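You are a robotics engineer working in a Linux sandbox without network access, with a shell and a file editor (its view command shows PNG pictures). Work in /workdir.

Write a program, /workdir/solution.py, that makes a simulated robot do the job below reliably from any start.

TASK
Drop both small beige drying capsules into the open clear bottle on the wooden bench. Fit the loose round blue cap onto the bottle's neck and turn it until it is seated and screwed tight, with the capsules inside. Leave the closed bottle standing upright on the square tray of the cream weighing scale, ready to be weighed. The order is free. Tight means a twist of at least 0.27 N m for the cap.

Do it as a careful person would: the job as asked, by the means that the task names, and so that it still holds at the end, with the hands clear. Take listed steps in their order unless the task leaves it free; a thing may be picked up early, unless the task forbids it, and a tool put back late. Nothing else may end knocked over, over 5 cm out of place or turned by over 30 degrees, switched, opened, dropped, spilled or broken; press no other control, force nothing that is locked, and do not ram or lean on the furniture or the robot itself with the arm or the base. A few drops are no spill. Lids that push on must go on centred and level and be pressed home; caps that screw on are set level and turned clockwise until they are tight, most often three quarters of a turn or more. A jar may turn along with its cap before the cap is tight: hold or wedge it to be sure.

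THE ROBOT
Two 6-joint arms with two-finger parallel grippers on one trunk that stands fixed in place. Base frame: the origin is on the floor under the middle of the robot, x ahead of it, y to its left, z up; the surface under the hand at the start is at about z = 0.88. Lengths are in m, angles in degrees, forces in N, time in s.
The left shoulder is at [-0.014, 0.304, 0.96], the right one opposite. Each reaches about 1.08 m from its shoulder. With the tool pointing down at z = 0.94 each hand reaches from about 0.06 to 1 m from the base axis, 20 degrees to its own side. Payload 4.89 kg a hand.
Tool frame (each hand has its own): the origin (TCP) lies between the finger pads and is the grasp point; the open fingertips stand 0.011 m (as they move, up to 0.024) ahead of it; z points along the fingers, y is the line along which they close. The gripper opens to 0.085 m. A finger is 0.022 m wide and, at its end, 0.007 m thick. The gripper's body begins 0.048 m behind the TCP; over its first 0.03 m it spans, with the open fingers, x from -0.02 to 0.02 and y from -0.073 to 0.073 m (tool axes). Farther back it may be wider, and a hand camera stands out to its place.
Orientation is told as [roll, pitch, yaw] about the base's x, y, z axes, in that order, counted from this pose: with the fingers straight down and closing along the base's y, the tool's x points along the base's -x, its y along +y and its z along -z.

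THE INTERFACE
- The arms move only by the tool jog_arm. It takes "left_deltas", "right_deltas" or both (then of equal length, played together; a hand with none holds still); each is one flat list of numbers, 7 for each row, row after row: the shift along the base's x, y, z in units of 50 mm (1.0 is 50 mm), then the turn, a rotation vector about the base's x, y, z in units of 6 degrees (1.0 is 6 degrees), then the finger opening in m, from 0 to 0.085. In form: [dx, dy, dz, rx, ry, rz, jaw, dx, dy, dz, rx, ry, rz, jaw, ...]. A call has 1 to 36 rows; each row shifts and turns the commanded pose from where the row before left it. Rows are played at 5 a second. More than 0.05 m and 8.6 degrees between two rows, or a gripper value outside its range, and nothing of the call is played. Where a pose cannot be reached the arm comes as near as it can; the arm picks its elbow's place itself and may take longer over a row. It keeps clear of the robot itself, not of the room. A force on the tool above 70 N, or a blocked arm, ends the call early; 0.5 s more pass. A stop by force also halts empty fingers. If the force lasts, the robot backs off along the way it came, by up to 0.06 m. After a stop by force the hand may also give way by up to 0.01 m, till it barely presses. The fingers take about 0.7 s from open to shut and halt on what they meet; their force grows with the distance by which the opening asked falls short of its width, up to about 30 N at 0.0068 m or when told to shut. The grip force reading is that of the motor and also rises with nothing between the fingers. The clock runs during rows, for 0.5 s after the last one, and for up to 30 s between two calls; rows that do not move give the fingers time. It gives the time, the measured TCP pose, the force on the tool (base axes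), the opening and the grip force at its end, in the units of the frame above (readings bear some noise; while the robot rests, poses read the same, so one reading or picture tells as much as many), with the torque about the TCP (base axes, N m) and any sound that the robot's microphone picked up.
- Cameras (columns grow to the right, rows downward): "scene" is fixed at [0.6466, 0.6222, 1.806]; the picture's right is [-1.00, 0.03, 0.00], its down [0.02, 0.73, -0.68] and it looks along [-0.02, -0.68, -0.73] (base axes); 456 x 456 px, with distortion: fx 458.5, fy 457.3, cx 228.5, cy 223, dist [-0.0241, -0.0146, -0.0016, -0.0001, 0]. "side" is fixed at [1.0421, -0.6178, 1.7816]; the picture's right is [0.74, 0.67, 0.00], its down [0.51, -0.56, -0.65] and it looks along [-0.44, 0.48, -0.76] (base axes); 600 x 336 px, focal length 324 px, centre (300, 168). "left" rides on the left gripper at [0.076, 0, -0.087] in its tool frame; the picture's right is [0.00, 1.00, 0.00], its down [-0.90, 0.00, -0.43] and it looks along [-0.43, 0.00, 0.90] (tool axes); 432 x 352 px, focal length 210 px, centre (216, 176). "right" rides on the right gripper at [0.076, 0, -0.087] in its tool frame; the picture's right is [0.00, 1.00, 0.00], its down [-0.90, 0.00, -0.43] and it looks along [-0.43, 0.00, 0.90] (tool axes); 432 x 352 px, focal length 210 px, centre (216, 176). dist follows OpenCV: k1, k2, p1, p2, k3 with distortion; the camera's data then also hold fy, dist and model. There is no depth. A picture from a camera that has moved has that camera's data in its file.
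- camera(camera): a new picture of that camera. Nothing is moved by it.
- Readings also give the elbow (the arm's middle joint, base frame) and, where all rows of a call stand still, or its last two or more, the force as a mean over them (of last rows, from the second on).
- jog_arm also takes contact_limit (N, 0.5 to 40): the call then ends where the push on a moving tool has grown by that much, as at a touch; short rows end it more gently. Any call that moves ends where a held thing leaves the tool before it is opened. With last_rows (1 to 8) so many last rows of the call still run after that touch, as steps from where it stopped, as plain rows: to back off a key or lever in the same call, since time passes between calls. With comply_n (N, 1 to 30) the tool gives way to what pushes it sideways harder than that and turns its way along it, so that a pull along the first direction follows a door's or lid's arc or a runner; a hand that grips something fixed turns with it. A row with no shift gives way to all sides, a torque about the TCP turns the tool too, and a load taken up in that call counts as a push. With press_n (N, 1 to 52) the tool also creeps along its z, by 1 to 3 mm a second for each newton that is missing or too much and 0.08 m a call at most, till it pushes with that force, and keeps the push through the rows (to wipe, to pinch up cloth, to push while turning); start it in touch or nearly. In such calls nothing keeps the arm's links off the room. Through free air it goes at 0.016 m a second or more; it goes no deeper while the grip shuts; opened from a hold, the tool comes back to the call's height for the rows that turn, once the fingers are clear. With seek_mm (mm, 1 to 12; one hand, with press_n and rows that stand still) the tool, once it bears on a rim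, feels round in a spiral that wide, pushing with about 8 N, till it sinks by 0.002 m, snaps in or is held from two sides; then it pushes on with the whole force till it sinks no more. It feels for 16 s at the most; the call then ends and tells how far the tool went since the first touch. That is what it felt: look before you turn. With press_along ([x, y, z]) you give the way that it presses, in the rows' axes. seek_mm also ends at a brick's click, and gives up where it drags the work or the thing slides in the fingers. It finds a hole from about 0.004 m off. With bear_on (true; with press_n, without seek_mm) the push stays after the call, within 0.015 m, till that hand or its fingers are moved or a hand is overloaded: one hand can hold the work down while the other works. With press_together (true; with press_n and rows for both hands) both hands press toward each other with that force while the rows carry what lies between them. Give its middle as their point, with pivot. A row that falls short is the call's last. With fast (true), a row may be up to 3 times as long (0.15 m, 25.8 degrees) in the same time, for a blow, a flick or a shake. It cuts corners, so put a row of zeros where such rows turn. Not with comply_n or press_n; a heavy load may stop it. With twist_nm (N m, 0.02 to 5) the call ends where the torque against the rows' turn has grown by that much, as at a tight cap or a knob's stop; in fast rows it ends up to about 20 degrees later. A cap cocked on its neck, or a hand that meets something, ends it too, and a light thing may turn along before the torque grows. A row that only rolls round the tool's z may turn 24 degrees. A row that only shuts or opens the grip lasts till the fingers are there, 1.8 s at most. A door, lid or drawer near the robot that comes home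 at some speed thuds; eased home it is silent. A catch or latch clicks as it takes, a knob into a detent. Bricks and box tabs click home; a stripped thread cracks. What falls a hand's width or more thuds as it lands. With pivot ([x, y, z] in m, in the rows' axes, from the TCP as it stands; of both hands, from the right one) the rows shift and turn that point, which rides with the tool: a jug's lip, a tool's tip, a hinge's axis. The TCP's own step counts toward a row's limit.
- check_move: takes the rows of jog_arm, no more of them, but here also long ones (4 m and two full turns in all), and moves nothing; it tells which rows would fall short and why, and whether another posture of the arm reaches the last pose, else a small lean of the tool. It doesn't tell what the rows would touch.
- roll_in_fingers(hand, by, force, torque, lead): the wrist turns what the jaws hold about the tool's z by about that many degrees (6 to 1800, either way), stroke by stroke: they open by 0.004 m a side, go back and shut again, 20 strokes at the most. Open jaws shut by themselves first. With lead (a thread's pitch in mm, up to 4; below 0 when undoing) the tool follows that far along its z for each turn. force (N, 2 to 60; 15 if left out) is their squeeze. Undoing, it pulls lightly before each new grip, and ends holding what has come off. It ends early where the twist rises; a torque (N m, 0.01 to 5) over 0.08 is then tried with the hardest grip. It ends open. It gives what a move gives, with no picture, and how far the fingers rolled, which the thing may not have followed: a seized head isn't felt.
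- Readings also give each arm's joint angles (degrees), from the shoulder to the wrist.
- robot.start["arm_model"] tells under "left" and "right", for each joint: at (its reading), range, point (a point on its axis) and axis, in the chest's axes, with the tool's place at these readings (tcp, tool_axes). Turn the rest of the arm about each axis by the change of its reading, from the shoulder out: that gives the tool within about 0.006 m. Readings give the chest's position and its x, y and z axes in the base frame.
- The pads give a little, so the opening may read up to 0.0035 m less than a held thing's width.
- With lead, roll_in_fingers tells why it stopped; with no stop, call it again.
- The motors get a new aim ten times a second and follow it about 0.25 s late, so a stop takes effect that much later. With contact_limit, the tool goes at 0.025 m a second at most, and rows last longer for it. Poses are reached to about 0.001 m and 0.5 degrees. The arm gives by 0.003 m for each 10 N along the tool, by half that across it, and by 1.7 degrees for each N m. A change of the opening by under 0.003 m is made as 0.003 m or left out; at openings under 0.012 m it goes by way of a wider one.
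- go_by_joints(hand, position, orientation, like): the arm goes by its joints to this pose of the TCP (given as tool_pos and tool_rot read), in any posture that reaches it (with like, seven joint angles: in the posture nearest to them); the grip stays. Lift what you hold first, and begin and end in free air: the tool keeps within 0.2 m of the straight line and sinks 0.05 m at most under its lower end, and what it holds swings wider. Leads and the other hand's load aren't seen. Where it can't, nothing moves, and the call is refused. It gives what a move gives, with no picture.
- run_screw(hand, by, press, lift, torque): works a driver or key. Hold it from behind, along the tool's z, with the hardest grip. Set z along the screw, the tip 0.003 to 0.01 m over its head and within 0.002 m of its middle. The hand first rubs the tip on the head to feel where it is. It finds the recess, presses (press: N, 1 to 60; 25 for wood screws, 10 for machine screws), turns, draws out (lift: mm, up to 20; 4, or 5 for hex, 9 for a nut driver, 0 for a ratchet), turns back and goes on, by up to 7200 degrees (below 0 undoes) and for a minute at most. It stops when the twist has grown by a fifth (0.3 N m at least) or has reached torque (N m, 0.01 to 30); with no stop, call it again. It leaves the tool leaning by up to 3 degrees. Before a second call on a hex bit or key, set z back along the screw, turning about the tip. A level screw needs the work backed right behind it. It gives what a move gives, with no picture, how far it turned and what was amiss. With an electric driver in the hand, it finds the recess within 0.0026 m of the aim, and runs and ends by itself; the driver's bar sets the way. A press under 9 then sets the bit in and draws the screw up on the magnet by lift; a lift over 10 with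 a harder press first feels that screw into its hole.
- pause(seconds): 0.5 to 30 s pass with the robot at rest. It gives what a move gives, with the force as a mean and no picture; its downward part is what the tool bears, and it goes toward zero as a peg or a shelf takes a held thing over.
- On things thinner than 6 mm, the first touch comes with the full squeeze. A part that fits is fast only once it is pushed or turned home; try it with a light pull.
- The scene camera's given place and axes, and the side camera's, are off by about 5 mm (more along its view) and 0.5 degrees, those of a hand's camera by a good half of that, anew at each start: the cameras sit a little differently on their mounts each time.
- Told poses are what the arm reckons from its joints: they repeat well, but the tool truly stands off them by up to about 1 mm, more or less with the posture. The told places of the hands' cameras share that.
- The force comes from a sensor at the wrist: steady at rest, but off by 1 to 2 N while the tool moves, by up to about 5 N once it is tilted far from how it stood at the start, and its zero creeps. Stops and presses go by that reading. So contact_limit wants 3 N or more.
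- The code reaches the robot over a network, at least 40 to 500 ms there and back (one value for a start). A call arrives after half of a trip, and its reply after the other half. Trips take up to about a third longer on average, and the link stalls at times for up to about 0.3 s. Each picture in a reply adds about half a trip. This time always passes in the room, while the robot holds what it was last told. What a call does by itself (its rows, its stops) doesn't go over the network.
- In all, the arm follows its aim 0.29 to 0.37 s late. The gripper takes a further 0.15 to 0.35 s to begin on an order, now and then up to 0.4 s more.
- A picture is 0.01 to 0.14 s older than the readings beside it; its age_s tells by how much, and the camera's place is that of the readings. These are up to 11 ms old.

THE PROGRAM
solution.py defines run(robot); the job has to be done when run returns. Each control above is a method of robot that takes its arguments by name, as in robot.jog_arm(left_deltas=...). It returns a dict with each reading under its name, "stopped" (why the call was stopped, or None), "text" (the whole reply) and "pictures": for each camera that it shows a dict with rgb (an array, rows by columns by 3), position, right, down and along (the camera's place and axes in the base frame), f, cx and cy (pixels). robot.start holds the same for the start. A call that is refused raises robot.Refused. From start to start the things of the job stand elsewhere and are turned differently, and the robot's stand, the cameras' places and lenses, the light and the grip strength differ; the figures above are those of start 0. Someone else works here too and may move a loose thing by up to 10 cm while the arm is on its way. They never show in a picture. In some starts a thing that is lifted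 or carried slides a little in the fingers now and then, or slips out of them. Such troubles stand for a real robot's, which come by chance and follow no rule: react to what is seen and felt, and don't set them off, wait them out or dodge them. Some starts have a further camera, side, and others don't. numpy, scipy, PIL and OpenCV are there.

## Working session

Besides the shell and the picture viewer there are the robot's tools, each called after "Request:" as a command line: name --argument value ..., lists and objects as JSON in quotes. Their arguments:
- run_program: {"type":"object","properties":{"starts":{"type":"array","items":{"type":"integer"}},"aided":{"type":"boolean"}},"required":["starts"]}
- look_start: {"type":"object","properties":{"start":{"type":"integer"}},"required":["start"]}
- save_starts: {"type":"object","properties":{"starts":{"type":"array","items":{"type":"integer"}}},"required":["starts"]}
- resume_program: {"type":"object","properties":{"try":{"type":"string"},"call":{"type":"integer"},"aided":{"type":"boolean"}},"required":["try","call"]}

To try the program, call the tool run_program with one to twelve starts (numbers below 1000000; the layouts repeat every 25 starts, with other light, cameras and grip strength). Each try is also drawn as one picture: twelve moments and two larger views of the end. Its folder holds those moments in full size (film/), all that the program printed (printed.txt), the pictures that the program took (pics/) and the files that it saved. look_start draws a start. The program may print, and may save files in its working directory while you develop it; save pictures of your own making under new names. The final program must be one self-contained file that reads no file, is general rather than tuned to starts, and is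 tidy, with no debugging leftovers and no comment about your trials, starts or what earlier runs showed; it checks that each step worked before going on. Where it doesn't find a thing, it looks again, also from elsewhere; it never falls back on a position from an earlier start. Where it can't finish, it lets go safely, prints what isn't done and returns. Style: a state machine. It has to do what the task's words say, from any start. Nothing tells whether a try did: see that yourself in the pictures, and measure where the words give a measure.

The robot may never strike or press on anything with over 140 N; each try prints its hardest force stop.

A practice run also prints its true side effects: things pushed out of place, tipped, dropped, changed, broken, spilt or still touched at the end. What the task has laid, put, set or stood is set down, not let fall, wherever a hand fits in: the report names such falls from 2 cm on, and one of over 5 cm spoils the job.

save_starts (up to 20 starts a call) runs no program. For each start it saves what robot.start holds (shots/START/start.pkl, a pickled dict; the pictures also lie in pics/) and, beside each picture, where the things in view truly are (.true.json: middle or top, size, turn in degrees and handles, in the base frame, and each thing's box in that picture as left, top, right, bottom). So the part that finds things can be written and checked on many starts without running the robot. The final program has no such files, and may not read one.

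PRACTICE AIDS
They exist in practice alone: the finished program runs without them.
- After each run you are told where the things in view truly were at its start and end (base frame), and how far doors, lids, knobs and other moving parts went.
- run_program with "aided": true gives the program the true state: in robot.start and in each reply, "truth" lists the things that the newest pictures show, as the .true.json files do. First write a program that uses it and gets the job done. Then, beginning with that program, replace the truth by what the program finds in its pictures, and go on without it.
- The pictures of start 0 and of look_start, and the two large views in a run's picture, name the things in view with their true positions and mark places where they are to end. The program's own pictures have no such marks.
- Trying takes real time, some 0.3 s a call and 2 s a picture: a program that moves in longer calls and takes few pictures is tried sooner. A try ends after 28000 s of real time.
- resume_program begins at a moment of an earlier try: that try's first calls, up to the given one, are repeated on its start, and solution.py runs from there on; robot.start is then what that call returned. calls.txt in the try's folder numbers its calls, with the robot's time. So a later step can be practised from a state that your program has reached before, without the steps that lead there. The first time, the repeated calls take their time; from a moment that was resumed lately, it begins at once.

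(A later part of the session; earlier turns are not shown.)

```bash
cd /workdir && cat src/c_vision.py
```

```text
# ---------------------------------------------------------------- seeing

CAMERA_MOUNT = np.array([0.076, 0.0, -0.087])
OPEN_ROWS = 195         # below this row the fingers may stand in the picture
RING_R = 0.01705        # the bottle's mouth shows as a dark ring of this radius


class Eye:
    """A hand's camera, with the bench's colour in it and how far it sits off its nominal mount."""

    def __init__(self, arm):
        self.arm, self.offset, self.calibrated, self.wood = arm, np.zeros(3), False, None

    def look(self):
        arm = self.arm
        picture = arm.call("camera", camera=arm.name)["pictures"][arm.name]
        view = View(picture, arm.position, arm.axes, self.offset, 0.0 if arm.load else arm.width)
        if self.wood is None:
            bench = level_grid(WORK_LOW + 0.1, WORK_HIGH - 0.1, BENCH_Z, 0.004)
            self.wood = np.median(view.sample(view.colours, bench)[view.shows(bench)], axis=0)
        view.wood = self.wood
        return view

    def calibrate(self, rings):
        """Finds the offset at which several views of the mouth agree; returns the mouth's place, or None."""
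        def corrected(ring, offset):
            camera, shift = ring.view.position, ring.view.tool @ offset
            scale = 1 + shift[2] / (camera[2] - MOUTH_Z)
            return np.r_[(camera + shift + scale * (ring.at - camera))[:2], scale * ring.radius]

        def misses(free):
            circles = np.array([corrected(ring, free[:3]) for ring in rings]) - [*free[3:], RING_R]
            return np.r_[(circles / [0.0003, 0.0003, 0.0001]).ravel(), free[:3] / 0.005]

        fit = least_squares(misses, [0, 0, 0, *rings[0].at[:2]], x_scale=0.001)
        if np.abs(fit.fun).max() > 4:
            return None
        self.offset, self.calibrated = self.offset + fit.x[:3], True
        return at_height(fit.x[3:], MOUTH_Z)


class View:
    """A picture of a hand's camera, with the camera's place."""

    def __init__(self, picture, tcp, tool, offset, gap):
        self.rgb = np.asarray(picture["rgb"], dtype=np.float32)
        self.light = np.log(self.rgb @ np.float32([0.3, 0.5, 0.2]) + 10)
        self.tcp, self.tool, self.gap, self.wood = tcp, tool, gap, None
        self.axes = np.array([picture["right"], picture["down"], picture["along"]])
        self.position = tcp + tool @ (CAMERA_MOUNT + offset)
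        self.f, self.centre = picture["f"], np.array([picture["cx"], picture["cy"]]) - 0.5

    def pixels(self, points):
        seen = (points - self.position) @ self.axes.T
        return self.centre + self.f * seen[..., :2] / np.maximum(seen[..., 2:], 1e-3)

    def on_level(self, pixels, z):
        rays = np.concatenate([(pixels - self.centre) / self.f, np.ones_like(pixels[..., :1])], -1) @ self.axes
        return self.position + rays * (z - self.position[2]) / rays[..., 2:]

    def sample(self, image, points):
        pixels = self.pixels(points).astype(np.float32)
        return cv2.remap(image, pixels, None, cv2.INTER_LINEAR, borderMode=cv2.BORDER_REPLICATE)

    def shows(self, points, margin=2):
        """Which points lie in the part of the picture that the hand leaves free."""
        column, row = np.moveaxis(self.pixels(points), -1, 0)
        inside = (column > margin) & (column < self.rgb.shape[1] - 1 - margin) & (row > margin)
        between_fingers = np.abs(column - self.centre[0]) < self.f * self.gap / 0.28 - 4 - margin
        return inside & (row < OPEN_ROWS + 60 * between_fingers - margin)

    @cached_property
    def colours(self):
        """How light, how pale (the opposite of yellow) and how green each pixel is, as logarithms."""
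        red, green, blue = cv2.split(np.log(cv2.GaussianBlur(self.rgb, (0, 0), 0.7) + 5))
        return np.dstack([(red + green + blue) / 3, blue - red, green - 0.6 * red - 0.4 * blue])

    @cached_property
    def shades(self):
        """The colours counted from that of the wood round about."""
        shades = self.colours - self.wood
        roughly = np.all(np.abs(shades) < [0.6, 0.15, 0.04], axis=2)
        if roughly.sum() > 3000:
            shades -= np.median(shades[roughly], axis=0)
        wood = wooden(shades).astype(np.float32)[..., None]
        weight = cv2.GaussianBlur(wood, (0, 0), 18)[..., None]
        return shades - cv2.GaussianBlur(shades * wood, (0, 0), 18) / (weight + 0.02)

    @cached_property
    def blueness(self):
        """Zero on grey, below zero on wood and above zero on the cap."""
        balance = math.exp(-self.wood[1] - 0.39)
        return cv2.GaussianBlur(balance * self.rgb[..., 2] - self.rgb[..., 0], (0, 0), 0.8) / math.exp(self.wood[0])


def level_grid(low, high, z, step):
    x, y = np.meshgrid(np.arange(low[0], high[0], step), np.arange(low[1], high[1], step), indexing="ij")
    return np.dstack([x, y, np.full_like(x, z)])


def spokes(centre, radii, count):
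    """Points on level circles round a centre, one row for each direction."""
    angles = np.arange(count) * 2 * np.pi / count
    directions = np.c_[np.cos(angles), np.sin(angles), np.zeros(count)]
    return centre + directions[:, None, :] * np.asarray(radii)[None, :, None]


def round_about(image, radius, count):
    """The image as seen from each pixel at some places on a circle round it."""
    reach = math.ceil(radius)
    padded = cv2.copyMakeBorder(image, reach, reach, reach, reach, cv2.BORDER_REPLICATE)
    offsets = np.rint(spokes(np.zeros(3), [radius], count)[:, 0, :2]).astype(int) + reach
    return np.array([padded[i:i + image.shape[0], j:j + image.shape[1]] for i, j in offsets])


def peaks(score, floor, spacing, most):
    """Indices of the highest separate peaks of a map."""
    score, found = np.array(score, dtype=np.float32), []
    while len(found) < most and score.max() > floor:
        i, j = np.unravel_index(score.argmax(), score.shape)
        found.append((i, j))
        cv2.circle(score, (int(j), int(i)), int(spacing), float(floor), -1)
    return found


def summit(profiles, places):
    """Where each row of profiles is highest, finer than its steps, and how high."""
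    top = np.clip(profiles.argmax(axis=1), 1, len(places) - 2)
    before, at, after = (profiles[np.arange(len(top)), top + k] for k in (-1, 0, 1))
    nudge = np.clip(0.5 * (after - before) / np.maximum(2 * at - before - after, 1e-9), -1, 1)
    return places[top] + nudge * (places[1] - places[0]), at


def fit_circle(points, centre, radius, slack):
    """The level circle through most of the points, and how far each lies off it."""
    def misses(circle):
        return np.linalg.norm(points[:, :2] - circle[:2], axis=1) - circle[2]

    circle = least_squares(misses, [centre[0], centre[1], radius], loss="cauchy", f_scale=slack, x_scale=0.01).x
    return at_height(circle, centre[2]), circle[2], np.abs(misses(circle))


@dataclass
class Circle:
    """A round thing's top as one picture shows it."""

    at: np.ndarray
    radius: float
    quality: float
    view: View


def trace_ring(view, centre):
    """Follows a thin dark ring; its quality is the share of it that is there."""
    radius, step = RING_R, 0.00025
    pixel = norm(centre - view.position) / view.f
    flank = round((0.0016 + 1.6 * pixel) / step)
    for reach in (16, 8):
        radii = radius + step * np.arange(-reach - flank, reach + flank + 1)
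        profiles = cv2.GaussianBlur(view.sample(view.light, spokes(centre, radii, 64)), (0, 0), 2.5, sigmaY=0.5)
        inner, middle, outer = profiles[:, :-2 * flank], profiles[:, flank:-flank], profiles[:, 2 * flank:]
        found, _ = summit((inner + outer) / 2 - middle, radii[flank:-flank])
        depth = (np.minimum(inner, outer) - middle).max(axis=1)
        dark = depth > max(0.08, 0.35 * np.median(depth))
        if dark.sum() < 16:
            return None
        points = centre + (spokes(centre, [1.0], 64)[:, 0] - centre) * found[:, None]
        centre, radius, off = fit_circle(points[dark], centre, radius, 0.25 * pixel)
    return Circle(centre, radius, np.sum(off < 0.5 * pixel) / 64, view)


def see_mouths(view, low, high, least=0.55):
    """Rings that may be the bottle's mouth within a stretch of the bench, the best first."""
    step = 0.0015
    grid = level_grid(np.subtract(low, 0.03), np.add(high, 0.03), MOUTH_Z, step)
    light = view.sample(view.light, grid)
    dark = cv2.morphologyEx(light, cv2.MORPH_BLACKHAT, cv2.getStructuringElement(cv2.MORPH_ELLIPSE, (7, 7)))
    dark = cv2.dilate(dark * view.shows(grid), np.ones((2, 2)))
    score = np.sort(round_about(dark, RING_R / step, 24), axis=0)[4:14].mean(axis=0)
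    score -= round_about(dark, 0.6 * RING_R / step, 8).mean(axis=0)
    rings = [trace_ring(view, grid[peak]) for peak in peaks(score, 0.04, 8, 6)]
    rings = [ring for ring in rings if ring and abs(ring.radius / RING_R - 1) < 0.1 and ring.quality > least]
    return sorted(rings, key=lambda ring: -ring.quality)


def wooden(shades):
    return np.all(np.abs(shades) < [0.5, 0.085, 0.035], axis=-1)


def beige(shades):
    light, pale, green = np.moveaxis(shades, -1, 0)
    return (light > -0.15) & (light < 0.55) & (pale > 0.10) & (pale < 0.36) & (np.abs(green) < 0.075)


def trace_disc(view, centre):
    """Follows the edge of a capsule's flat top; its quality is the share of it that is round and sharp."""
    radius, step = CAPSULE_R, 0.00025
    pixel = norm(centre - view.position) / view.f
    brightness = view.shades @ np.float32([1.0, 1.2, 0.0])
    for reach in (24, 14, 8):
        radii = CAPSULE_R + step * np.arange(-reach, reach + 1)
        profiles = cv2.GaussianBlur(view.sample(brightness, spokes(centre, radii, 32)), (0, 0), 2.5, sigmaY=0.6)
        found, _ = summit(-np.gradient(profiles, axis=1), radii)
        points = centre + (spokes(centre, [1.0], 32)[:, 0] - centre) * found[:, None]
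        centre, radius, off = fit_circle(points, centre, CAPSULE_R, 0.3 * pixel)
    inside, outside = view.sample(brightness, spokes(centre, [0.6 * radius, radius + 0.001 + 1.5 * pixel], 32)).T
    return Circle(centre, radius, np.mean((off < 0.0003 + 0.35 * pixel) & (inside - outside > 0.1)), view)


def beige_spots(view, low, high):
    """Places in a stretch of the bench that have a capsule's colour and about its size."""
    step = 0.002
    grid = level_grid(np.subtract(low, 0.02), np.add(high, 0.02), BENCH_Z + CAPSULE_H, step)
    shades = view.sample(view.shades, grid)
    like = (beige(shades) & view.shows(grid)).astype(np.float32)
    score = cv2.blur(like, (7, 7)) - round_about(like, 0.020 / step, 16).mean(axis=0)
    score *= round_about(wooden(shades).astype(np.float32), 0.024 / step, 16).mean(axis=0) > 0.3
    return [grid[peak] for peak in peaks(score, 0.45, 8, 10)]


def see_capsules(view, low, high):
    """Capsules that stand within a stretch of the bench, the best first."""
    found = []
    for spot in beige_spots(view, low, high):
        disc = trace_disc(view, spot)
        top = view.sample(view.shades, spokes(disc.at, [0.0, 0.002, 0.004, 0.006], 12)).reshape(-1, 3)
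        (light, pale, _), unevenness = top.mean(axis=0), top.std(axis=0)
        sized = disc.quality > 0.8 and 0.94 < disc.radius / CAPSULE_R < 1.12
        if sized and light > -0.02 and 0.12 < pale < 0.35 and np.all(unevenness < [0.06, 0.02, 0.02]):
            found.append(Drum(disc.at - UP * CAPSULE_H / 2, UP, 0.002 * (1 - disc.quality), view))
    return sorted(found, key=lambda capsule: capsule.misfit)


@dataclass
class Drum:
    """A cylinder as fitted to its outline in a picture; misfit is in m."""

    at: np.ndarray
    axis: np.ndarray
    misfit: float
    view: View


OUTWARD = spokes(np.zeros(3), [1.0], 48)[:, 0, :2]


def drum_outline(view, centre, axis, radius, height):
    """The outermost pixel of a cylinder in each of the directions OUTWARD."""
    across = np.cross(axis, np.eye(3)[np.abs(axis).argmin()])
    across /= norm(across)
    rim = spokes(np.zeros(3), [radius], 96)[:, 0, :2] @ np.array([across, np.cross(axis, across)])
    pixels = view.pixels(centre + np.vstack([rim + axis * height / 2, rim - axis * height / 2]))
    return pixels[(OUTWARD @ pixels.T).argmax(axis=1)]


def fit_drum(view, contrast, blob, place, guess, size):
    """Fits a cylinder to a blob's pixels, then to the edge of a map that is higher on it than round it.

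    place turns the free numbers (all in m) into the cylinder's centre and axis.
    """
    def outline(free):
        return drum_outline(view, *place(free), *size)

    def misses(free):
        return (np.sum(outline(free) * OUTWARD, axis=1) - extent)[usable]

    def inside(pixels):
        return np.all((pixels > 3) & (pixels < np.array(contrast.shape[::-1]) - 4), axis=1)

    def fit(start, loss):
        return least_squares(misses, start, loss=loss, f_scale=0.5, x_scale=0.01).x

    outermost = blob[(OUTWARD @ blob.T).argmax(axis=1)]
    extent, usable = np.sum(outermost * OUTWARD, axis=1) + 0.5, inside(outermost)
    if usable.sum() < 20:
        return None
    free, steps = fit(fit(np.array(guess, dtype=float), "soft_l1"), "cauchy"), np.arange(-3, 3.1, 0.25)
    off = np.sort(np.abs(misses(free)))[:round(0.8 * usable.sum())].mean()
    for _ in range(2):
        edge = outline(free)
        across = (edge[:, None] + OUTWARD[:, None] * steps[:, None]).astype(np.float32)
        profiles = cv2.remap(contrast, across, None, cv2.INTER_LINEAR, borderMode=cv2.BORDER_REPLICATE)
        extent = np.sum(edge * OUTWARD, axis=1) + summit(-np.gradient(profiles, axis=1), steps)[0]
        free = fit(free, "cauchy")
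    centre, axis = place(free)
    return Drum(centre, axis, off * norm(centre - view.position) / view.f, view)


def blobs(mask, least):
    """The pixels (column, row) of each patch of a mask, the largest first."""
    mask = cv2.morphologyEx(mask.astype(np.uint8), cv2.MORPH_OPEN, np.ones((3, 3), np.uint8))
    count, labels, stats, _ = cv2.connectedComponentsWithStats(mask, connectivity=4)
    large = sorted((i for i in range(1, count) if stats[i, 4] >= least), key=lambda i: -stats[i, 4])
    return [np.argwhere(labels == i)[:, ::-1].astype(float) for i in large[:8]]


def blue_blobs(view):
    return blobs((view.blueness > 0.1) & (np.abs(view.colours[..., 2] - view.wood[2]) < 0.12), 60)


def fit_cap(view, blob, place, guess):
    return fit_drum(view, view.blueness, blob, place, guess, (CAP_R, CAP_H))


def see_caps(view, low, high):
    """Caps that lie within a stretch of the bench, the best first."""
    found, z = [], BENCH_Z + CAP_H / 2
    for blob in blue_blobs(view):
        spot = view.on_level(blob.mean(axis=0), z)
        if np.all(spot[:2] > low) and np.all(spot[:2] < high) and view.shows(spot, 6):
            cap = fit_cap(view, blob, lambda free: (at_height(free, z), UP), spot[:2])
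            if cap and cap.misfit < 0.003:
                found.append(cap)
    return sorted(found, key=lambda cap: cap.misfit)


def see_cap_near(view, expected):
    """The level cap close to the camera, held or on the bottle, or None."""
    middle = view.pixels(expected)
    size = view.f * CAP_R / norm(expected - view.position)
    for blob in blue_blobs(view):
        blob = blob[np.linalg.norm(blob - middle, axis=1) < 2.2 * size]
        if len(blob) > 1.2 * size ** 2:
            cap = fit_cap(view, blob, lambda free: (free, UP), expected)
            if cap and cap.misfit < 0.002:
                return cap
    return None


def see_tray(view):
    """The middle of the tray, whose metal floor shows as an even, light square, or None."""
    step = 0.003
    grid = level_grid((0.55, -0.6), (1.25, 0.5), TRAY_Z, step)
    light, pale, _ = np.moveaxis(view.sample(view.colours, grid) - view.wood, -1, 0)
    free = view.shows(grid) & (pale > 0.15)
    for level in np.arange(light[free].max(initial=0) - 0.04, -0.1, -0.03):
        for blob in blobs(free & (light > level), (0.14 / step) ** 2):
            (column, row), sides, _ = cv2.minAreaRect(blob.astype(np.float32))
            square = 0.145 < min(sides) * step and max(sides) * step < 0.2 and len(blob) > 0.9 * np.prod(sides)
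            if square and np.std(light[tuple(blob.astype(int).T[::-1])]) < 0.08:
                middle = grid[round(row), round(column)]
                hidden_by_rim = (max(sides) - min(sides)) * step
                return middle - heading(bearing(middle - view.position)) * hidden_by_rim / 2
    return None


def change_inside(before, after, mouth):
    """The area (m2) of the bottle's floor that differs between two views from one pose."""
    step = 0.001
    grid = level_grid(mouth[:2] - BOTTLE_R, mouth[:2] + BOTTLE_R, BENCH_Z + 0.02, step)
    floor = np.linalg.norm(grid[..., :2] - mouth[:2], axis=2) < BOTTLE_R - 0.003
    change = (after.sample(after.shades, grid) - before.sample(before.shades, grid)) @ np.float32([1.0, 1.2, 0.0])
    change = cv2.GaussianBlur(change, (0, 0), 2)
    return np.sum(floor & (np.abs(change) > 0.12)) * step ** 2


class Clutter:
    """A map of what else lies on the bench; each cell is taken from the steepest view of it."""

    STEP = 0.006

    def __init__(self):
        self.grid = level_grid(WORK_LOW - [0, 0.15], WORK_HIGH + 0.1, BENCH_Z + 0.015, self.STEP)
        self.taken = np.zeros(self.grid.shape[:2], dtype=bool)
        self.slant = np.full(self.grid.shape[:2], 1.3)

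    def note(self, view):
        rays = self.grid - view.position
        slant = np.linalg.norm(rays[..., :2], axis=2) / -rays[..., 2]
        steeper = view.shows(self.grid) & (slant < self.slant)
        speckle = cv2.blur(np.abs(view.shades[..., 0] - cv2.blur(view.shades[..., 0], (7, 7))), (5, 5))
        bare = wooden(view.sample(view.shades, self.grid)) & (view.sample(speckle, self.grid) < 0.028)
        self.taken[steeper] = ~bare[steeper]
        self.slant[steeper] = slant[steeper]

    def clear(self, at, radius):
        self.taken &= np.linalg.norm(self.grid[..., :2] - at[:2], axis=2) > radius

    def posts(self, at, reach):
        """What lies near a place, as posts. Wide things count as tall; beyond the bench's edge is free."""
        wide = cv2.morphologyEx(self.taken.astype(np.uint8), cv2.MORPH_OPEN, np.ones((11, 11), np.uint8))
        _, labels = cv2.connectedComponents(wide)
        off_bench = cv2.dilate(np.isin(labels, labels[0][labels[0] > 0]).astype(np.uint8), np.ones((5, 5))) > 0
        off_bench[:np.argmax(off_bench.mean(axis=1) < 0.25)] = True
        solid = cv2.morphologyEx(self.taken.astype(np.uint8), cv2.MORPH_OPEN, np.ones((2, 2), np.uint8)) > 0
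        near = solid & ~off_bench & (np.linalg.norm(self.grid[..., :2] - at[:2], axis=2) < reach)
        tops = BENCH_Z + np.where(wide[near], 0.065, 0.025)
        return np.c_[self.grid[near][:, :2], np.full(len(tops), self.STEP / 2), tops]
```

```bash
cd /workdir && cat src/d_plan.py src/e_job.py | head -c 29000
```

```text
# ---------------------------------------------------------------- choosing poses

@dataclass(frozen=True)
class Kind:
    """A small round thing that is taken from above."""

    name: str
    radius: float
    height: float
    opening: float      # of the fingers, on the way to it
    lead: float         # how far above its middle the pads take it
    see: object


CAPSULE = Kind("capsule", CAPSULE_R, CAPSULE_H, 0.045, 0.006, see_capsules)
CAP = Kind("cap", CAP_R, CAP_H, 0.068, 0.001, see_caps)

PAD_AHEAD = 0.013                               # from the TCP to the part of the pads that grips
STAND_OFF = 0.07                                # from here the holding hand goes in at the bottle
LOOKS = ((0, 14), (-15, 28), (-30, 42))         # the hand's tilt, and the slant at which it then sees a thing
SIDE_REST = Pose(np.array([0.56, -0.45, 1.16]), 180, HOLD_TILT)


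def facing(arm, point):
    """The yaw at which a hand faces a point from its own side of the bench."""
    return float(np.clip(bearing(point - arm.chain.base), -50, 50))


def vantage(arm, target, yaw, z=CLEAR_Z, looks=LOOKS):
    """A pose at height z from which the hand's camera looks down at a point, or None."""
    for tilt, slant in looks:
        pose = Pose(at_height(target, z), yaw, tilt)
        mount = pose.axes @ CAMERA_MOUNT
        behind = (z + mount[2] - target[2]) * math.tan(math.radians(slant))
        pose = pose.shifted(-behind * heading(yaw) - at_height(mount, 0))
        if arm.reaches(pose):
            return pose
    return None


def feeding_tilts(arm, mouth):
    """The tilts at which a hand can work over the bottle's mouth."""
    return [tilt for tilt in (0, -15, -30)
            if arm.reaches(*(Pose(at_height(mouth, z), facing(arm, mouth), tilt) for z in (MOUTH_Z, CLEAR_Z)))]


def top_grasps(arm, point, tilts):
    """Poses all round that have the pads at a point."""
    poses = [Pose(point, facing(arm, point) + turn, tilt) for tilt in tilts for turn in range(-165, 166, 15)]
    return [pose.backed(PAD_AHEAD) for pose in poses]


def side_grasps(arm, mouth):
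    """The poses in which a hand can take the bottle from the side and lift it, with the strain of each."""
    found = []
    for azimuth in range(-30, 121, 5):
        grasp = Pose(at_height(mouth, BENCH_Z + HOLD_HEIGHT), 180 + azimuth, HOLD_TILT)
        outside = grasp.backed(STAND_OFF)
        postures = []
        for pose in (outside, grasp, outside.lifted_to(SIDE_CLEAR_Z), grasp.lifted_to(SIDE_CLEAR_Z)):
            postures.append(arm.chain.solve(pose))
            if postures[-1] is None:
                break
        else:
            found.append((grasp, max(abs(angles[4] + 90) + 3 * max(0, angles[2] - 138) for angles in postures)))
    return found


def nearest(things, point):
    return min(things, key=lambda thing: apart(thing.at, point), default=None)


# ---------------------------------------------------------------- the job

class State(enum.Enum):
    SURVEY = "look over the bench"
    FIND_TRAY = "find the scale's tray"
    SHIFT_BOTTLE = "move the bottle to where both hands reach it"
    PICK_CAPSULE = "pick up a capsule"
    DROP_CAPSULE = "drop the capsule into the bottle"
    HOLD_BOTTLE = "take hold of the bottle"
    PICK_CAP = "pick up the cap"
    SEAT_CAP = "set the cap on the neck"
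    SCREW_CAP = "screw the cap tight"
    CARRY_BOTTLE = "stand the bottle on the tray"
    DONE = "done"


class Closure(enum.Enum):
    OFF = "the cap is not on the bottle"
    LOOSE = "the cap is not screwed tight"
    TIGHT = "the cap is tight"


class Job:
    """The state machine. Each state does one step and checks it; what is known then decides the next."""

    TRIES = 6               # for each state
    TWIST = 0.45            # N m, well over what counts as tight

    def __init__(self, robot):
        readings = dict(robot.start)
        self.left = Arm(robot, "left", readings, Pose(np.array([0.36, 0.50, 1.20])))
        self.right = Arm(robot, "right", readings, Pose(np.array([0.38, -0.55, 1.20])))
        self.arms = (self.left, self.right)
        self.clutter, self.surveyed = Clutter(), False
        self.bottle = self.cap = self.tray = self.last_seen = None
        self.capsules, self.failed_grasps = [], []
        self.inside = self.perhaps_inside = self.empty_surveys = 0
        self.closure, self.cap_before_hold, self.on_tray = Closure.OFF, False, False
        self.troubles = dict.fromkeys(State, 0)

    def run(self):
        for _ in range(60):
            state = self.next_state()
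            if state is State.DONE:
                print("Done: the closed bottle stands on the tray with both capsules in it.")
                return
            try:
                getattr(self, state.name.lower())()
            except Trouble as trouble:
                print(f"Could not {state.value}: {trouble}.")
                self.troubles[state] += 1
                self.recover(trouble)
                if self.troubles[state] >= self.TRIES:
                    break
        self.give_up()

    def next_state(self):
        if self.on_tray:
            return State.DONE
        if self.bottle is None or not self.surveyed:
            return State.SURVEY
        if self.tray is None:
            return State.FIND_TRAY
        if self.holder("capsule"):
            return State.DROP_CAPSULE
        if not self.holder("bottle") and not self.workable(self.bottle):
            return State.SHIFT_BOTTLE
        if self.inside < 2:
            return State.PICK_CAPSULE if self.capsules else State.SURVEY
        cap_wanted = self.closure is Closure.OFF and not self.holder("cap")
        if cap_wanted and self.cap is None:
            return State.SURVEY
        if cap_wanted and (self.holder("bottle") or self.cap_before_hold):
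            return State.PICK_CAP
        if not self.holder("bottle"):
            return State.HOLD_BOTTLE
        return {Closure.OFF: State.SEAT_CAP, Closure.LOOSE: State.SCREW_CAP}.get(self.closure, State.CARRY_BOTTLE)

    # ------------------------------------------------------------ states

    def survey(self):
        """Looks at the bench from above: all of it the first time, later until what is wanted shows."""
        if self.holder("bottle"):
            self.let_go_of_bottle()
        for arm, pose in self.survey_poses():
            self.use(arm)
            arm.travel(pose, opening=None if arm.load else WIDE)
            self.note(arm.eye.look())
            if self.surveyed and self.next_state() is not State.SURVEY:
                self.empty_surveys = 0
                return
        self.surveyed = True
        if self.next_state() is State.SURVEY:
            self.empty_surveys += 1
            if self.bottle is not None and self.perhaps_inside and self.empty_surveys > 1:
                self.inside, self.perhaps_inside, self.empty_surveys = self.inside + 1, self.perhaps_inside - 1, 0
                return
            wanted = "bottle" if self.bottle is None else "capsule" if self.inside < 2 else "cap"
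            raise Trouble(f"no {wanted} is to be seen")

    def find_tray(self):
        arm = self.right
        self.use(arm)
        for x, y, tilt in ((0.70, -0.18, -35), (0.62, -0.18, -35), (0.72, -0.30, -30), (0.66, -0.02, -35)):
            arm.travel(Pose(np.array([x, y, 1.22]), 0, tilt), opening=None if arm.load else WIDE)
            self.tray = see_tray(arm.eye.look())
            if self.tray is not None:
                return
        raise Trouble("it is not to be seen")

    def shift_bottle(self):
        """Takes the bottle by its neck and carries it low over the bench to a free place."""
        free = [arm for arm in self.arms if not arm.load and feeding_tilts(arm, self.bottle)]
        if not free:
            raise Trouble("no free hand reaches it")
        arm = min(free, key=lambda arm: apart(arm.chain.base, self.bottle))
        self.sight_bottle(arm)
        if self.workable(self.bottle):
            return
        spot, lift = self.place_for_bottle()
        neck = at_height(self.bottle, MOUTH_Z - 0.011)
        grasp = top_grasps(arm, neck, feeding_tilts(arm, self.bottle)[:1])[11]
        arm.travel(grasp.shifted(0.04 * UP), opening=0.06)
        self.check_mouth(arm)
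        self.close_in(arm, grasp)
        arm.take("bottle", 2 * (NECK_R if self.closure is Closure.OFF else CAP_R), at_height(neck, BENCH_Z), grasp.tilt)
        arm.move(grasp.shifted(lift * UP), 0.05)
        arm.move(arm.bearing_load(at_height(spot, BENCH_Z + lift), facing(arm, spot)), 0.08)
        self.set_down(arm, BENCH_Z, 0.06)
        self.bottle = at_height(spot, MOUTH_Z)
        arm.move(arm.pose.lifted_to(CLEAR_Z))
        self.sight_bottle(arm)

    def pick_capsule(self):
        capsule = self.capsules.pop(0)
        self.last_seen = capsule.at
        able = [arm for arm in self.arms if vantage(arm, capsule.at, facing(arm, capsule.at))]
        arm = min(able or self.arms, key=lambda arm: max(apart(arm.chain.base, capsule.at), apart(arm.chain.base, self.bottle))
                  - 0.1 * arm.eye.calibrated)
        try:
            self.sight_bottle(arm)
        except Trouble:
            self.capsules.append(capsule)
            raise
        self.pick(arm, CAPSULE, capsule.at, feeding_tilts(arm, self.bottle))

    def drop_capsule(self):
        """Feeds the capsule into the mouth, lets go, and looks whether the bottle's inside has changed."""
        arm = self.holder("capsule")
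        before = self.sight_bottle(arm)
        lookout = arm.pose
        try:
            above = arm.bearing_load(self.bottle + (CAPSULE_H / 2 + 0.012) * UP, lookout.yaw)
            arm.move(above, 0.1)
            arm.settle_on(above)
            self.check_mouth(arm)
            if arm.feel(-0.018 * UP, 4):
                arm.eye.calibrated = False
                raise Trouble("it met the rim")
            arm.release(0.034)
        except Slipped as slip:
            print(f"Over the bottle, {slip}.")
            arm.release(0.034)
        self.last_seen = self.bottle
        self.perhaps_inside += 1
        arm.move(arm.pose.lifted_to(CLEAR_Z))
        arm.move(lookout)
        after = arm.eye.look()
        ring = trace_ring(after, self.bottle)
        if not ring or apart(ring.at, self.bottle) > 0.003 or change_inside(before.view, after, self.bottle) < 6e-5:
            raise Trouble("it is not to be seen in the bottle")
        self.inside, self.perhaps_inside = self.inside + 1, self.perhaps_inside - 1

    def hold_bottle(self):
        """The right hand takes the bottle from the side, while the left one's camera watches the mouth."""
        holder, watcher = self.right, self.left
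        if not holder.sideways:
            self.park(watcher)
            holder.travel(replace(SIDE_REST, yaw=0, tilt=0), opening=WIDE)
            holder.swing(SIDE_REST)
        self.sight_bottle(watcher)
        grasp = self.plan_hold()
        if self.closure is Closure.OFF and not watcher.load and self.room_for_cap(grasp) < 0:
            self.cap_before_hold = True
            return
        watcher.travel(vantage(watcher, self.bottle, facing(watcher, self.bottle), 1.22, ((0, 20), *LOOKS[1:])) or watcher.rest)
        outside = grasp.backed(STAND_OFF)
        holder.move(outside.lifted_to(SIDE_CLEAR_Z), opening=WIDE)
        self.check_mouth(watcher)
        holder.move(outside.shifted(0.04 * UP), 0.15)
        self.close_in(holder, outside)
        self.check_mouth(watcher)
        self.close_in(holder, grasp)
        holder.take("bottle", 2 * BOTTLE_R, at_height(self.bottle, BENCH_Z), HOLD_TILT)

    def pick_cap(self):
        self.last_seen, self.cap, self.cap_before_hold = self.cap.at, None, True
        self.pick(self.left, CAP, self.last_seen, [0])

    def seat_cap(self):
        """Lines the cap up with the mouth, both seen in one picture, and lowers it until it bears."""
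        arm = self.left
        self.follow_cap(arm, self.sight_bottle(arm, 90).view)
        above = arm.bearing_load(self.bottle + (CAP_H / 2 + 0.008) * UP, 90)
        arm.move(above.shifted(0.008 * UP), 0.1)
        arm.move(above, 0.1)
        arm.settle_on(above)
        arm.feel(-0.034 * UP, 5, 0.002)
        if self.follow_cap(arm, arm.eye.look())[2] > BENCH_Z + CAP_SET + 0.005:
            arm.play([(np.zeros(3), np.zeros(3))] * 4, press_n=8, seek_mm=4)
            if self.follow_cap(arm, arm.eye.look())[2] > BENCH_Z + CAP_SET + 0.005:
                raise Trouble("it does not go down over the neck")
        self.closure = Closure.LOOSE

    def screw_cap(self):
        """Turns the cap in strokes of half a turn until the twist rises, then by small steps to the full twist."""
        arm, turned = self.left, 0.0
        for stroke in range(7):
            if stroke or not arm.load or norm(arm.load.place - [0, 0, PAD_AHEAD]) > 0.003:
                self.regrip_cap()
            start, slack = arm.pose.yaw, arm.torque[2]
            stopped = arm.turn(-180, press_n=5, twist_nm=0.15)
            turned += start - arm.pose.yaw
            if stopped:
                break
        else:
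            raise Trouble("the twist does not rise")
        for _ in range(16):
            if arm.torque[2] - slack > self.TWIST:
                break
            arm.turn(-3)
        twist = arm.torque[2] - slack
        if twist < self.TWIST:
            raise Trouble(f"the twist stays at {twist:.2f} N m")
        print(f"The cap went round by {turned:.0f} degrees and took {twist:.2f} N m.")
        arm.release(0.058)
        arm.move(arm.pose.lifted_to(CLEAR_Z))
        self.closure = Closure.TIGHT

    def carry_bottle(self):
        arm = self.right
        self.park(self.left)
        for _ in range(3):
            hold = arm.pose
            arm.move(hold.shifted(0.015 * UP), 0.04)
            if self.follow_bottle()[2] > BENCH_Z + 0.009:
                break
            self.set_down(arm, BENCH_Z, WIDE)
            arm.move(hold)
            arm.take("bottle", 2 * BOTTLE_R, at_height(self.bottle, BENCH_Z), HOLD_TILT)
        yaw = 180 + bearing(self.tray - arm.chain.base) - 6
        for place, facing_yaw in ((self.bottle, arm.pose.yaw), (self.tray + 0.22 * heading(yaw), yaw), (self.tray, yaw)):
            arm.move(arm.bearing_load(at_height(place, TRAY_RIM_Z + 0.035), facing_yaw), 0.12)
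            self.follow_bottle()
        self.set_down(arm, TRAY_Z, WIDE)
        arm.move(arm.pose.backed(0.1), 0.1)
        cap = see_cap_near(arm.eye.look(), self.tray + CAP_TIGHT * UP)
        if cap is None or abs(cap.at[2] - TRAY_Z - CAP_TIGHT) > 0.01 or apart(cap.at, self.tray) > 0.045:
            raise Trouble("it is not to be seen standing there")
        self.on_tray = True
        arm.move(arm.pose.shifted(0.08 * (heading(yaw) + UP)))

    # ------------------------------------------------------------ looking

    def survey_poses(self):
        """Where to look from: at the place where a thing was last seen, then all over; lower if that failed."""
        poses = []
        if self.last_seen is not None:
            arm = min(self.arms, key=lambda arm: apart(arm.chain.base, self.last_seen))
            poses.append((arm, vantage(arm, at_height(self.last_seen, BENCH_Z), facing(arm, self.last_seen), 1.18)))
        for arm, side in ((self.left, 1), (self.right, -1)):
            if self.empty_surveys % 2 == 0:
                places = [(0.34, 0.18, 1.26, 0), (0.55, 0.18, 1.26, 0), (0.66, 0.18, 1.24, -15)]
            else:
                places = [(x, y, 1.17, 0) for y, xs in ((0.33, (0.66, 0.5, 0.33)), (0.1, (0.33, 0.5, 0.66))) for x in xs]
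            yaw = side * (0, -25, 25)[self.empty_surveys % 3]
            poses += [(arm, Pose(np.array([x, side * y - 0.03, z]), yaw, tilt)) for x, y, z, tilt in places]
        return [(arm, pose) for arm, pose in poses if pose and arm.reaches(pose)]

    def note(self, view):
        """Takes in whatever a view of the bench shows."""
        if not self.surveyed:
            self.clutter.note(view)
        if self.closure is Closure.OFF:
            rings = see_mouths(view, WORK_LOW, WORK_HIGH)
            if rings and (self.bottle is None or rings[0].quality > 0.8):
                self.bottle = rings[0].at
            if not self.holder("cap"):
                self.cap = next(iter(see_caps(view, WORK_LOW, WORK_HIGH)), self.cap)
        for capsule in see_capsules(view, WORK_LOW, WORK_HIGH):
            self.capsules = [known for known in self.capsules if apart(known.at, capsule.at) > 0.018] + [capsule]
        if self.bottle is not None:
            self.capsules = [known for known in self.capsules if apart(known.at, self.bottle) > BOTTLE_R + 0.005]
            self.clutter.clear(self.bottle, 0.065)
        self.capsules.sort(key=lambda capsule: capsule.misfit)
        for thing, reach in [(capsule, 0.028) for capsule in self.capsules] + [(self.cap, 0.042)] * bool(self.cap):
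            self.clutter.clear(thing.at, reach)

    def sight_bottle(self, arm, yaw=None):
        """Looks at the mouth from just above it, following it if it has moved; returns its ring."""
        self.use(arm)
        for turn in (0, 0, 45, -45, 0):
            pose = vantage(arm, self.bottle, (facing(arm, self.bottle) if yaw is None else yaw) + turn)
            if pose is None:
                continue
            arm.travel(pose, 0.15 if arm.load else 0.22)
            rings = see_mouths(arm.eye.look(), *around(self.bottle, 0.14))
            if rings:
                moved, self.bottle = apart(rings[0].at, self.bottle), rings[0].at
                if moved < 0.012 and arm.eye.calibrated:
                    return rings[0]
                if moved < 0.012:
                    self.calibrate(arm, rings[0])
        self.last_seen, self.bottle = self.bottle, None
        raise Trouble("the bottle is no longer where it was")

    def calibrate(self, arm, ring):
        """Finds how the hand's camera sits on its mount, by looking at the mouth from several sides."""
        rings, ahead = [ring], facing(arm, self.bottle)
        poses = [next(filter(None, (vantage(arm, self.bottle, ahead + share * (side - ahead)) for share in (1, 0.7, 0.4))), None)
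                 for side in (-90, 90)]
        poses.insert(1, vantage(arm, self.bottle, ahead, looks=((-15, 34), (-30, 42))))
        for pose in filter(None, poses):
            arm.travel(pose)
            rings += see_mouths(arm.eye.look(), *around(self.bottle, 0.012))[:1]
        mouth = arm.eye.calibrate(rings) if len(rings) > 1 else None
        if mouth is not None:
            self.bottle = mouth

    def check_mouth(self, arm):
        """Makes sure that the bottle has not been moved; the hand may hide much of the mouth."""
        ring = trace_ring(arm.eye.look(), self.bottle)
        if not ring or ring.quality < 0.38 or apart(ring.at, self.bottle) > 0.004:
            raise Trouble("the bottle is no longer where it was")

    def inspect(self, arm, kind, place):
        """Looks at a capsule or the cap from above, from other sides too if it does not show."""
        self.use(arm)
        for turn in (0, 60, -60):
            pose = vantage(arm, place, facing(arm, place) + turn)
            if pose:
                arm.travel(pose, opening=kind.opening)
                thing = self.spot(arm, kind, place)
                if thing:
                    return thing
        raise Trouble("it is no longer where it was")

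    def spot(self, arm, kind, place):
        seen = kind.see(arm.eye.look(), *around(place, 0.12))
        return nearest([thing for thing in seen if apart(thing.at, self.bottle) > BOTTLE_R + 0.005], place)

    def follow_cap(self, arm, view):
        """Measures where the held cap now is, as it may have slid in the fingers."""
        cap = see_cap_near(view, arm.position + arm.axes @ arm.load.place)
        if cap:
            arm.load.place = arm.axes.T @ (cap.at - arm.position)
        return arm.position + arm.axes @ arm.load.place

    def follow_bottle(self):
        """Measures by its cap where the held bottle's foot now is, as it may have slid in the fingers."""
        arm = self.right
        foot = arm.position + arm.axes @ arm.load.place
        cap = see_cap_near(arm.eye.look(), foot + CAP_TIGHT * UP)
        if cap:
            foot = at_height(foot, cap.at[2] - CAP_TIGHT)
            arm.load.place = arm.axes.T @ (foot - arm.position)
        return foot

    # ------------------------------------------------------------ choosing

    def holder(self, name):
        return next((arm for arm in self.arms if arm.load and arm.load.name == name), None)

    def workable(self, mouth):
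        """Whether the right hand can hold a bottle that stands there, and the left one turn its cap."""
        turning = [Pose(at_height(mouth, z) + 0.02 * heading(yaw), yaw) for z in (MOUTH_Z, CLEAR_Z) for yaw in (-90, 90)]
        return self.left.reaches(*turning) and len(side_grasps(self.right, mouth)) >= 6

    def loose_posts(self, but=None):
        """The capsules and the cap on the bench, as posts."""
        things = [(capsule, CAPSULE) for capsule in self.capsules] + [(self.cap, CAP)] * bool(self.cap)
        return [(*thing.at[:2], kind.radius, BENCH_Z + kind.height) for thing, kind in things
                if but is None or apart(thing.at, but) > 0.018]

    def plan_pick(self, arm, kind, thing, tilts):
        """The grasp that leaves most room round the hand."""
        posts = bottle_posts(self.bottle) + self.loose_posts(thing.at)
        if self.holder("bottle"):
            posts += hand_posts(self.right.pose, self.right.width)
        clutter = self.clutter.posts(thing.at, 0.14)

        def merit(pose):
            room = min(clearance(pose, kind.opening, posts), 0.015) + 0.4 * min(clearance(pose, kind.opening, clutter), 0.01)
            strain = 2e-4 * abs(pose.tilt) + 2e-5 * abs(pose.yaw - facing(arm, thing.at))
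            return room - strain - 0.01 * self.failed_near(pose)

        for pose in sorted(top_grasps(arm, thing.at + kind.lead * UP, tilts), key=merit, reverse=True):
            if clearance(pose, kind.opening, posts) > 0.001 and arm.reaches(pose, pose.lifted_to(CLEAR_Z)):
                return pose
        raise Trouble("the hand cannot get at it")

    def plan_hold(self):
        """The side grasp that is easiest on the arm and keeps off the cap and the clutter."""
        posts = np.vstack([self.clutter.posts(self.bottle, 0.4), np.reshape(self.loose_posts(), (-1, 4))])

        def cost(option):
            grasp, strain = option
            room = min(clearance(grasp.backed(back), WIDE, posts) for back in (0, STAND_OFF / 2, STAND_OFF))
            return strain - 5000 * min(room, 0.008) - 2000 * min(self.room_for_cap(grasp), 0.01) + 40 * self.failed_near(grasp)

        options = side_grasps(self.right, self.bottle)
        if not options:
            raise Trouble("the right hand cannot get at it")
        return min(options, key=cost)[0]

    def room_for_cap(self, hold):
        """The room that a hold on the bottle leaves for the other hand at the cap."""
        return clearance(hold, WIDE, [(*self.cap.at[:2], 0.05, CLEAR_Z)] if self.cap else [])

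    def failed_near(self, pose):
        return sum(norm(pose.at - failed.at) < 0.02 and abs(pose.yaw - failed.yaw) < 20 for failed in self.failed_grasps)

    def free_places(self, near, room):
        """Places in the middle of the bench with this much room round them, the nearest first."""
        posts = np.vstack([self.clutter.posts(near, 1.0), np.reshape(self.loose_posts(), (-1, 4))])
        places = level_grid((0.42, -0.08), (0.63, 0.17), BENCH_Z, 0.02).reshape(-1, 3)
        gaps = [np.min(np.linalg.norm(posts[:, :2] - place[:2], axis=1) - posts[:, 2], initial=1.0) for place in places]
        free = places[np.array(gaps) >= min(room, max(gaps))]
        return sorted(free, key=lambda place: apart(place, near)), posts

    def place_for_bottle(self):
        """A free place where the bottle can be worked on, and how far it has to be lifted on the way."""
        places, posts = self.free_places(self.bottle, BOTTLE_R + 0.035)
        spot = next((place for place in places if self.workable(at_height(place, MOUTH_Z))), None)
        if spot is None:
            raise Trouble("there is no free place for it")
        way = np.linspace(self.bottle[:2], spot[:2], 30)
        in_the_way = np.linalg.norm(way[:, None] - posts[:, :2], axis=2).min(axis=0) < BOTTLE_R + 0.008 + posts[:, 2]
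        return spot, posts[in_the_way, 3].max(initial=BENCH_Z) - BENCH_Z + 0.015

    # ------------------------------------------------------------ handling

    def park(self, arm):
        rest = SIDE_REST if arm.sideways else arm.rest
        if norm(arm.position - rest.at) > 0.01:
            arm.travel(rest)

    def use(self, arm):
        """Readies an arm for work from above, with the other one out of its way or at the bottle."""
        for other in self.arms:
            if other is not arm and other is not self.holder("bottle"):
                self.park(other)
        if arm.sideways:
            self.park(arm)
            arm.swing(replace(SIDE_REST, yaw=0, tilt=0))

    def close_in(self, arm, goal):
        """Goes the last stretch to a grasp slowly, ready to stop at a touch."""
        if arm.feel(goal.at - arm.position, 5, 0.005):
            self.failed_grasps.append(goal)
            raise Trouble("the hand touched something on the way")

    def pick(self, arm, kind, place, tilts):
        """Takes a capsule or the cap from above, after a last look from just over it."""
        thing = self.inspect(arm, kind, place)
        for _ in range(3):
            self.last_seen = thing.at
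            grasp = self.plan_pick(arm, kind, thing, tilts)
            arm.travel(grasp.shifted(0.045 * UP))
            seen = self.spot(arm, kind, thing.at)
            if seen is None:
                break
            if apart(seen.at, thing.at) < 0.004:
                self.capsules = [known for known in self.capsules if apart(known.at, seen.at) > 0.018]
                self.close_in(arm, grasp.shifted(seen.at - thing.at))
                arm.take(kind.name, 2 * kind.radius, seen.at, grasp.tilt)
                return
            thing = seen
        raise Trouble("it is no longer where it was")

    def regrip_cap(self):
        """Takes the cap on the neck afresh, squarely and with the wrist wound back."""
        arm = self.left
        arm.release(0.057)
        grasp = Pose(at_height(self.bottle, min(arm.position[2], BENCH_Z + CAP_SET + PAD_AHEAD)), 90)
        arm.move(grasp)
        arm.take("cap", 2 * CAP_R, grasp.at - PAD_AHEAD * UP, 0)

    def set_down(self, arm, z, opening):
        """Lowers a load, whose place is that of its foot, onto a surface and lets go once that bears it."""
        foot = (arm.position + arm.axes @ arm.load.place)[2]
        if foot > z + 0.016:
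            arm.move(arm.pose.shifted((z + 0.015 - foot) * UP), 0.08)
        if not arm.feel(-0.03 * UP, 4, 0.002):
            raise Trouble("nothing bears it")
        arm.release(opening)

    def let_go_of_bottle(self):
        arm = self.right
        arm.release(WIDE)
        self.withdraw(arm)

    def withdraw(self, arm):
        """Takes a hand up and out of the way of the things on the bench."""
        if arm.sideways and arm.position[2] < SIDE_CLEAR_Z - 0.01:
            back = [arm.pose.backed(distance) for distance in (STAND_OFF, 0.04, 0.0)]
            arm.move(next(filter(arm.reaches, back), arm.pose), 0.1)
            arm.move(arm.pose.lifted_to(SIDE_CLEAR_Z))
        elif arm.position[2] < CLEAR_Z - 0.005:
            arm.move(arm.pose.lifted_to(CLEAR_Z), 0.15)

    # ------------------------------------------------------------ when things go wrong

    def recover(self, trouble):
        """Brings the hands back into free air and forgets where a dropped thing was."""
        for _ in range(3):
            if isinstance(trouble, Slipped):
                self.lose(trouble)
            try:
                self.left.call("pause", seconds=2)
                for arm in self.arms:
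                    if not arm.load:
                        arm.grip(WIDE if arm.sideways else max(arm.opening, 0.045))
                    if arm is not self.holder("bottle") and not (arm.load and self.closure is Closure.LOOSE):
                        self.withdraw(arm)
                return
            except Trouble as further:
                trouble = further

    def lose(self, slip):
        self.last_seen = slip.where
        if slip.name == "bottle":
            self.bottle = None
        if slip.name == "capsule" and self.bottle is not None and apart(slip.where, self.bottle) < 0.05:
            self.perhaps_inside += 1

    def give_up(self):
        """Sets down what the hands hold, takes them clear and tells what is left to do."""
        for arm in self.arms:
            try:
                if arm.load:
                    self.put_away(
```

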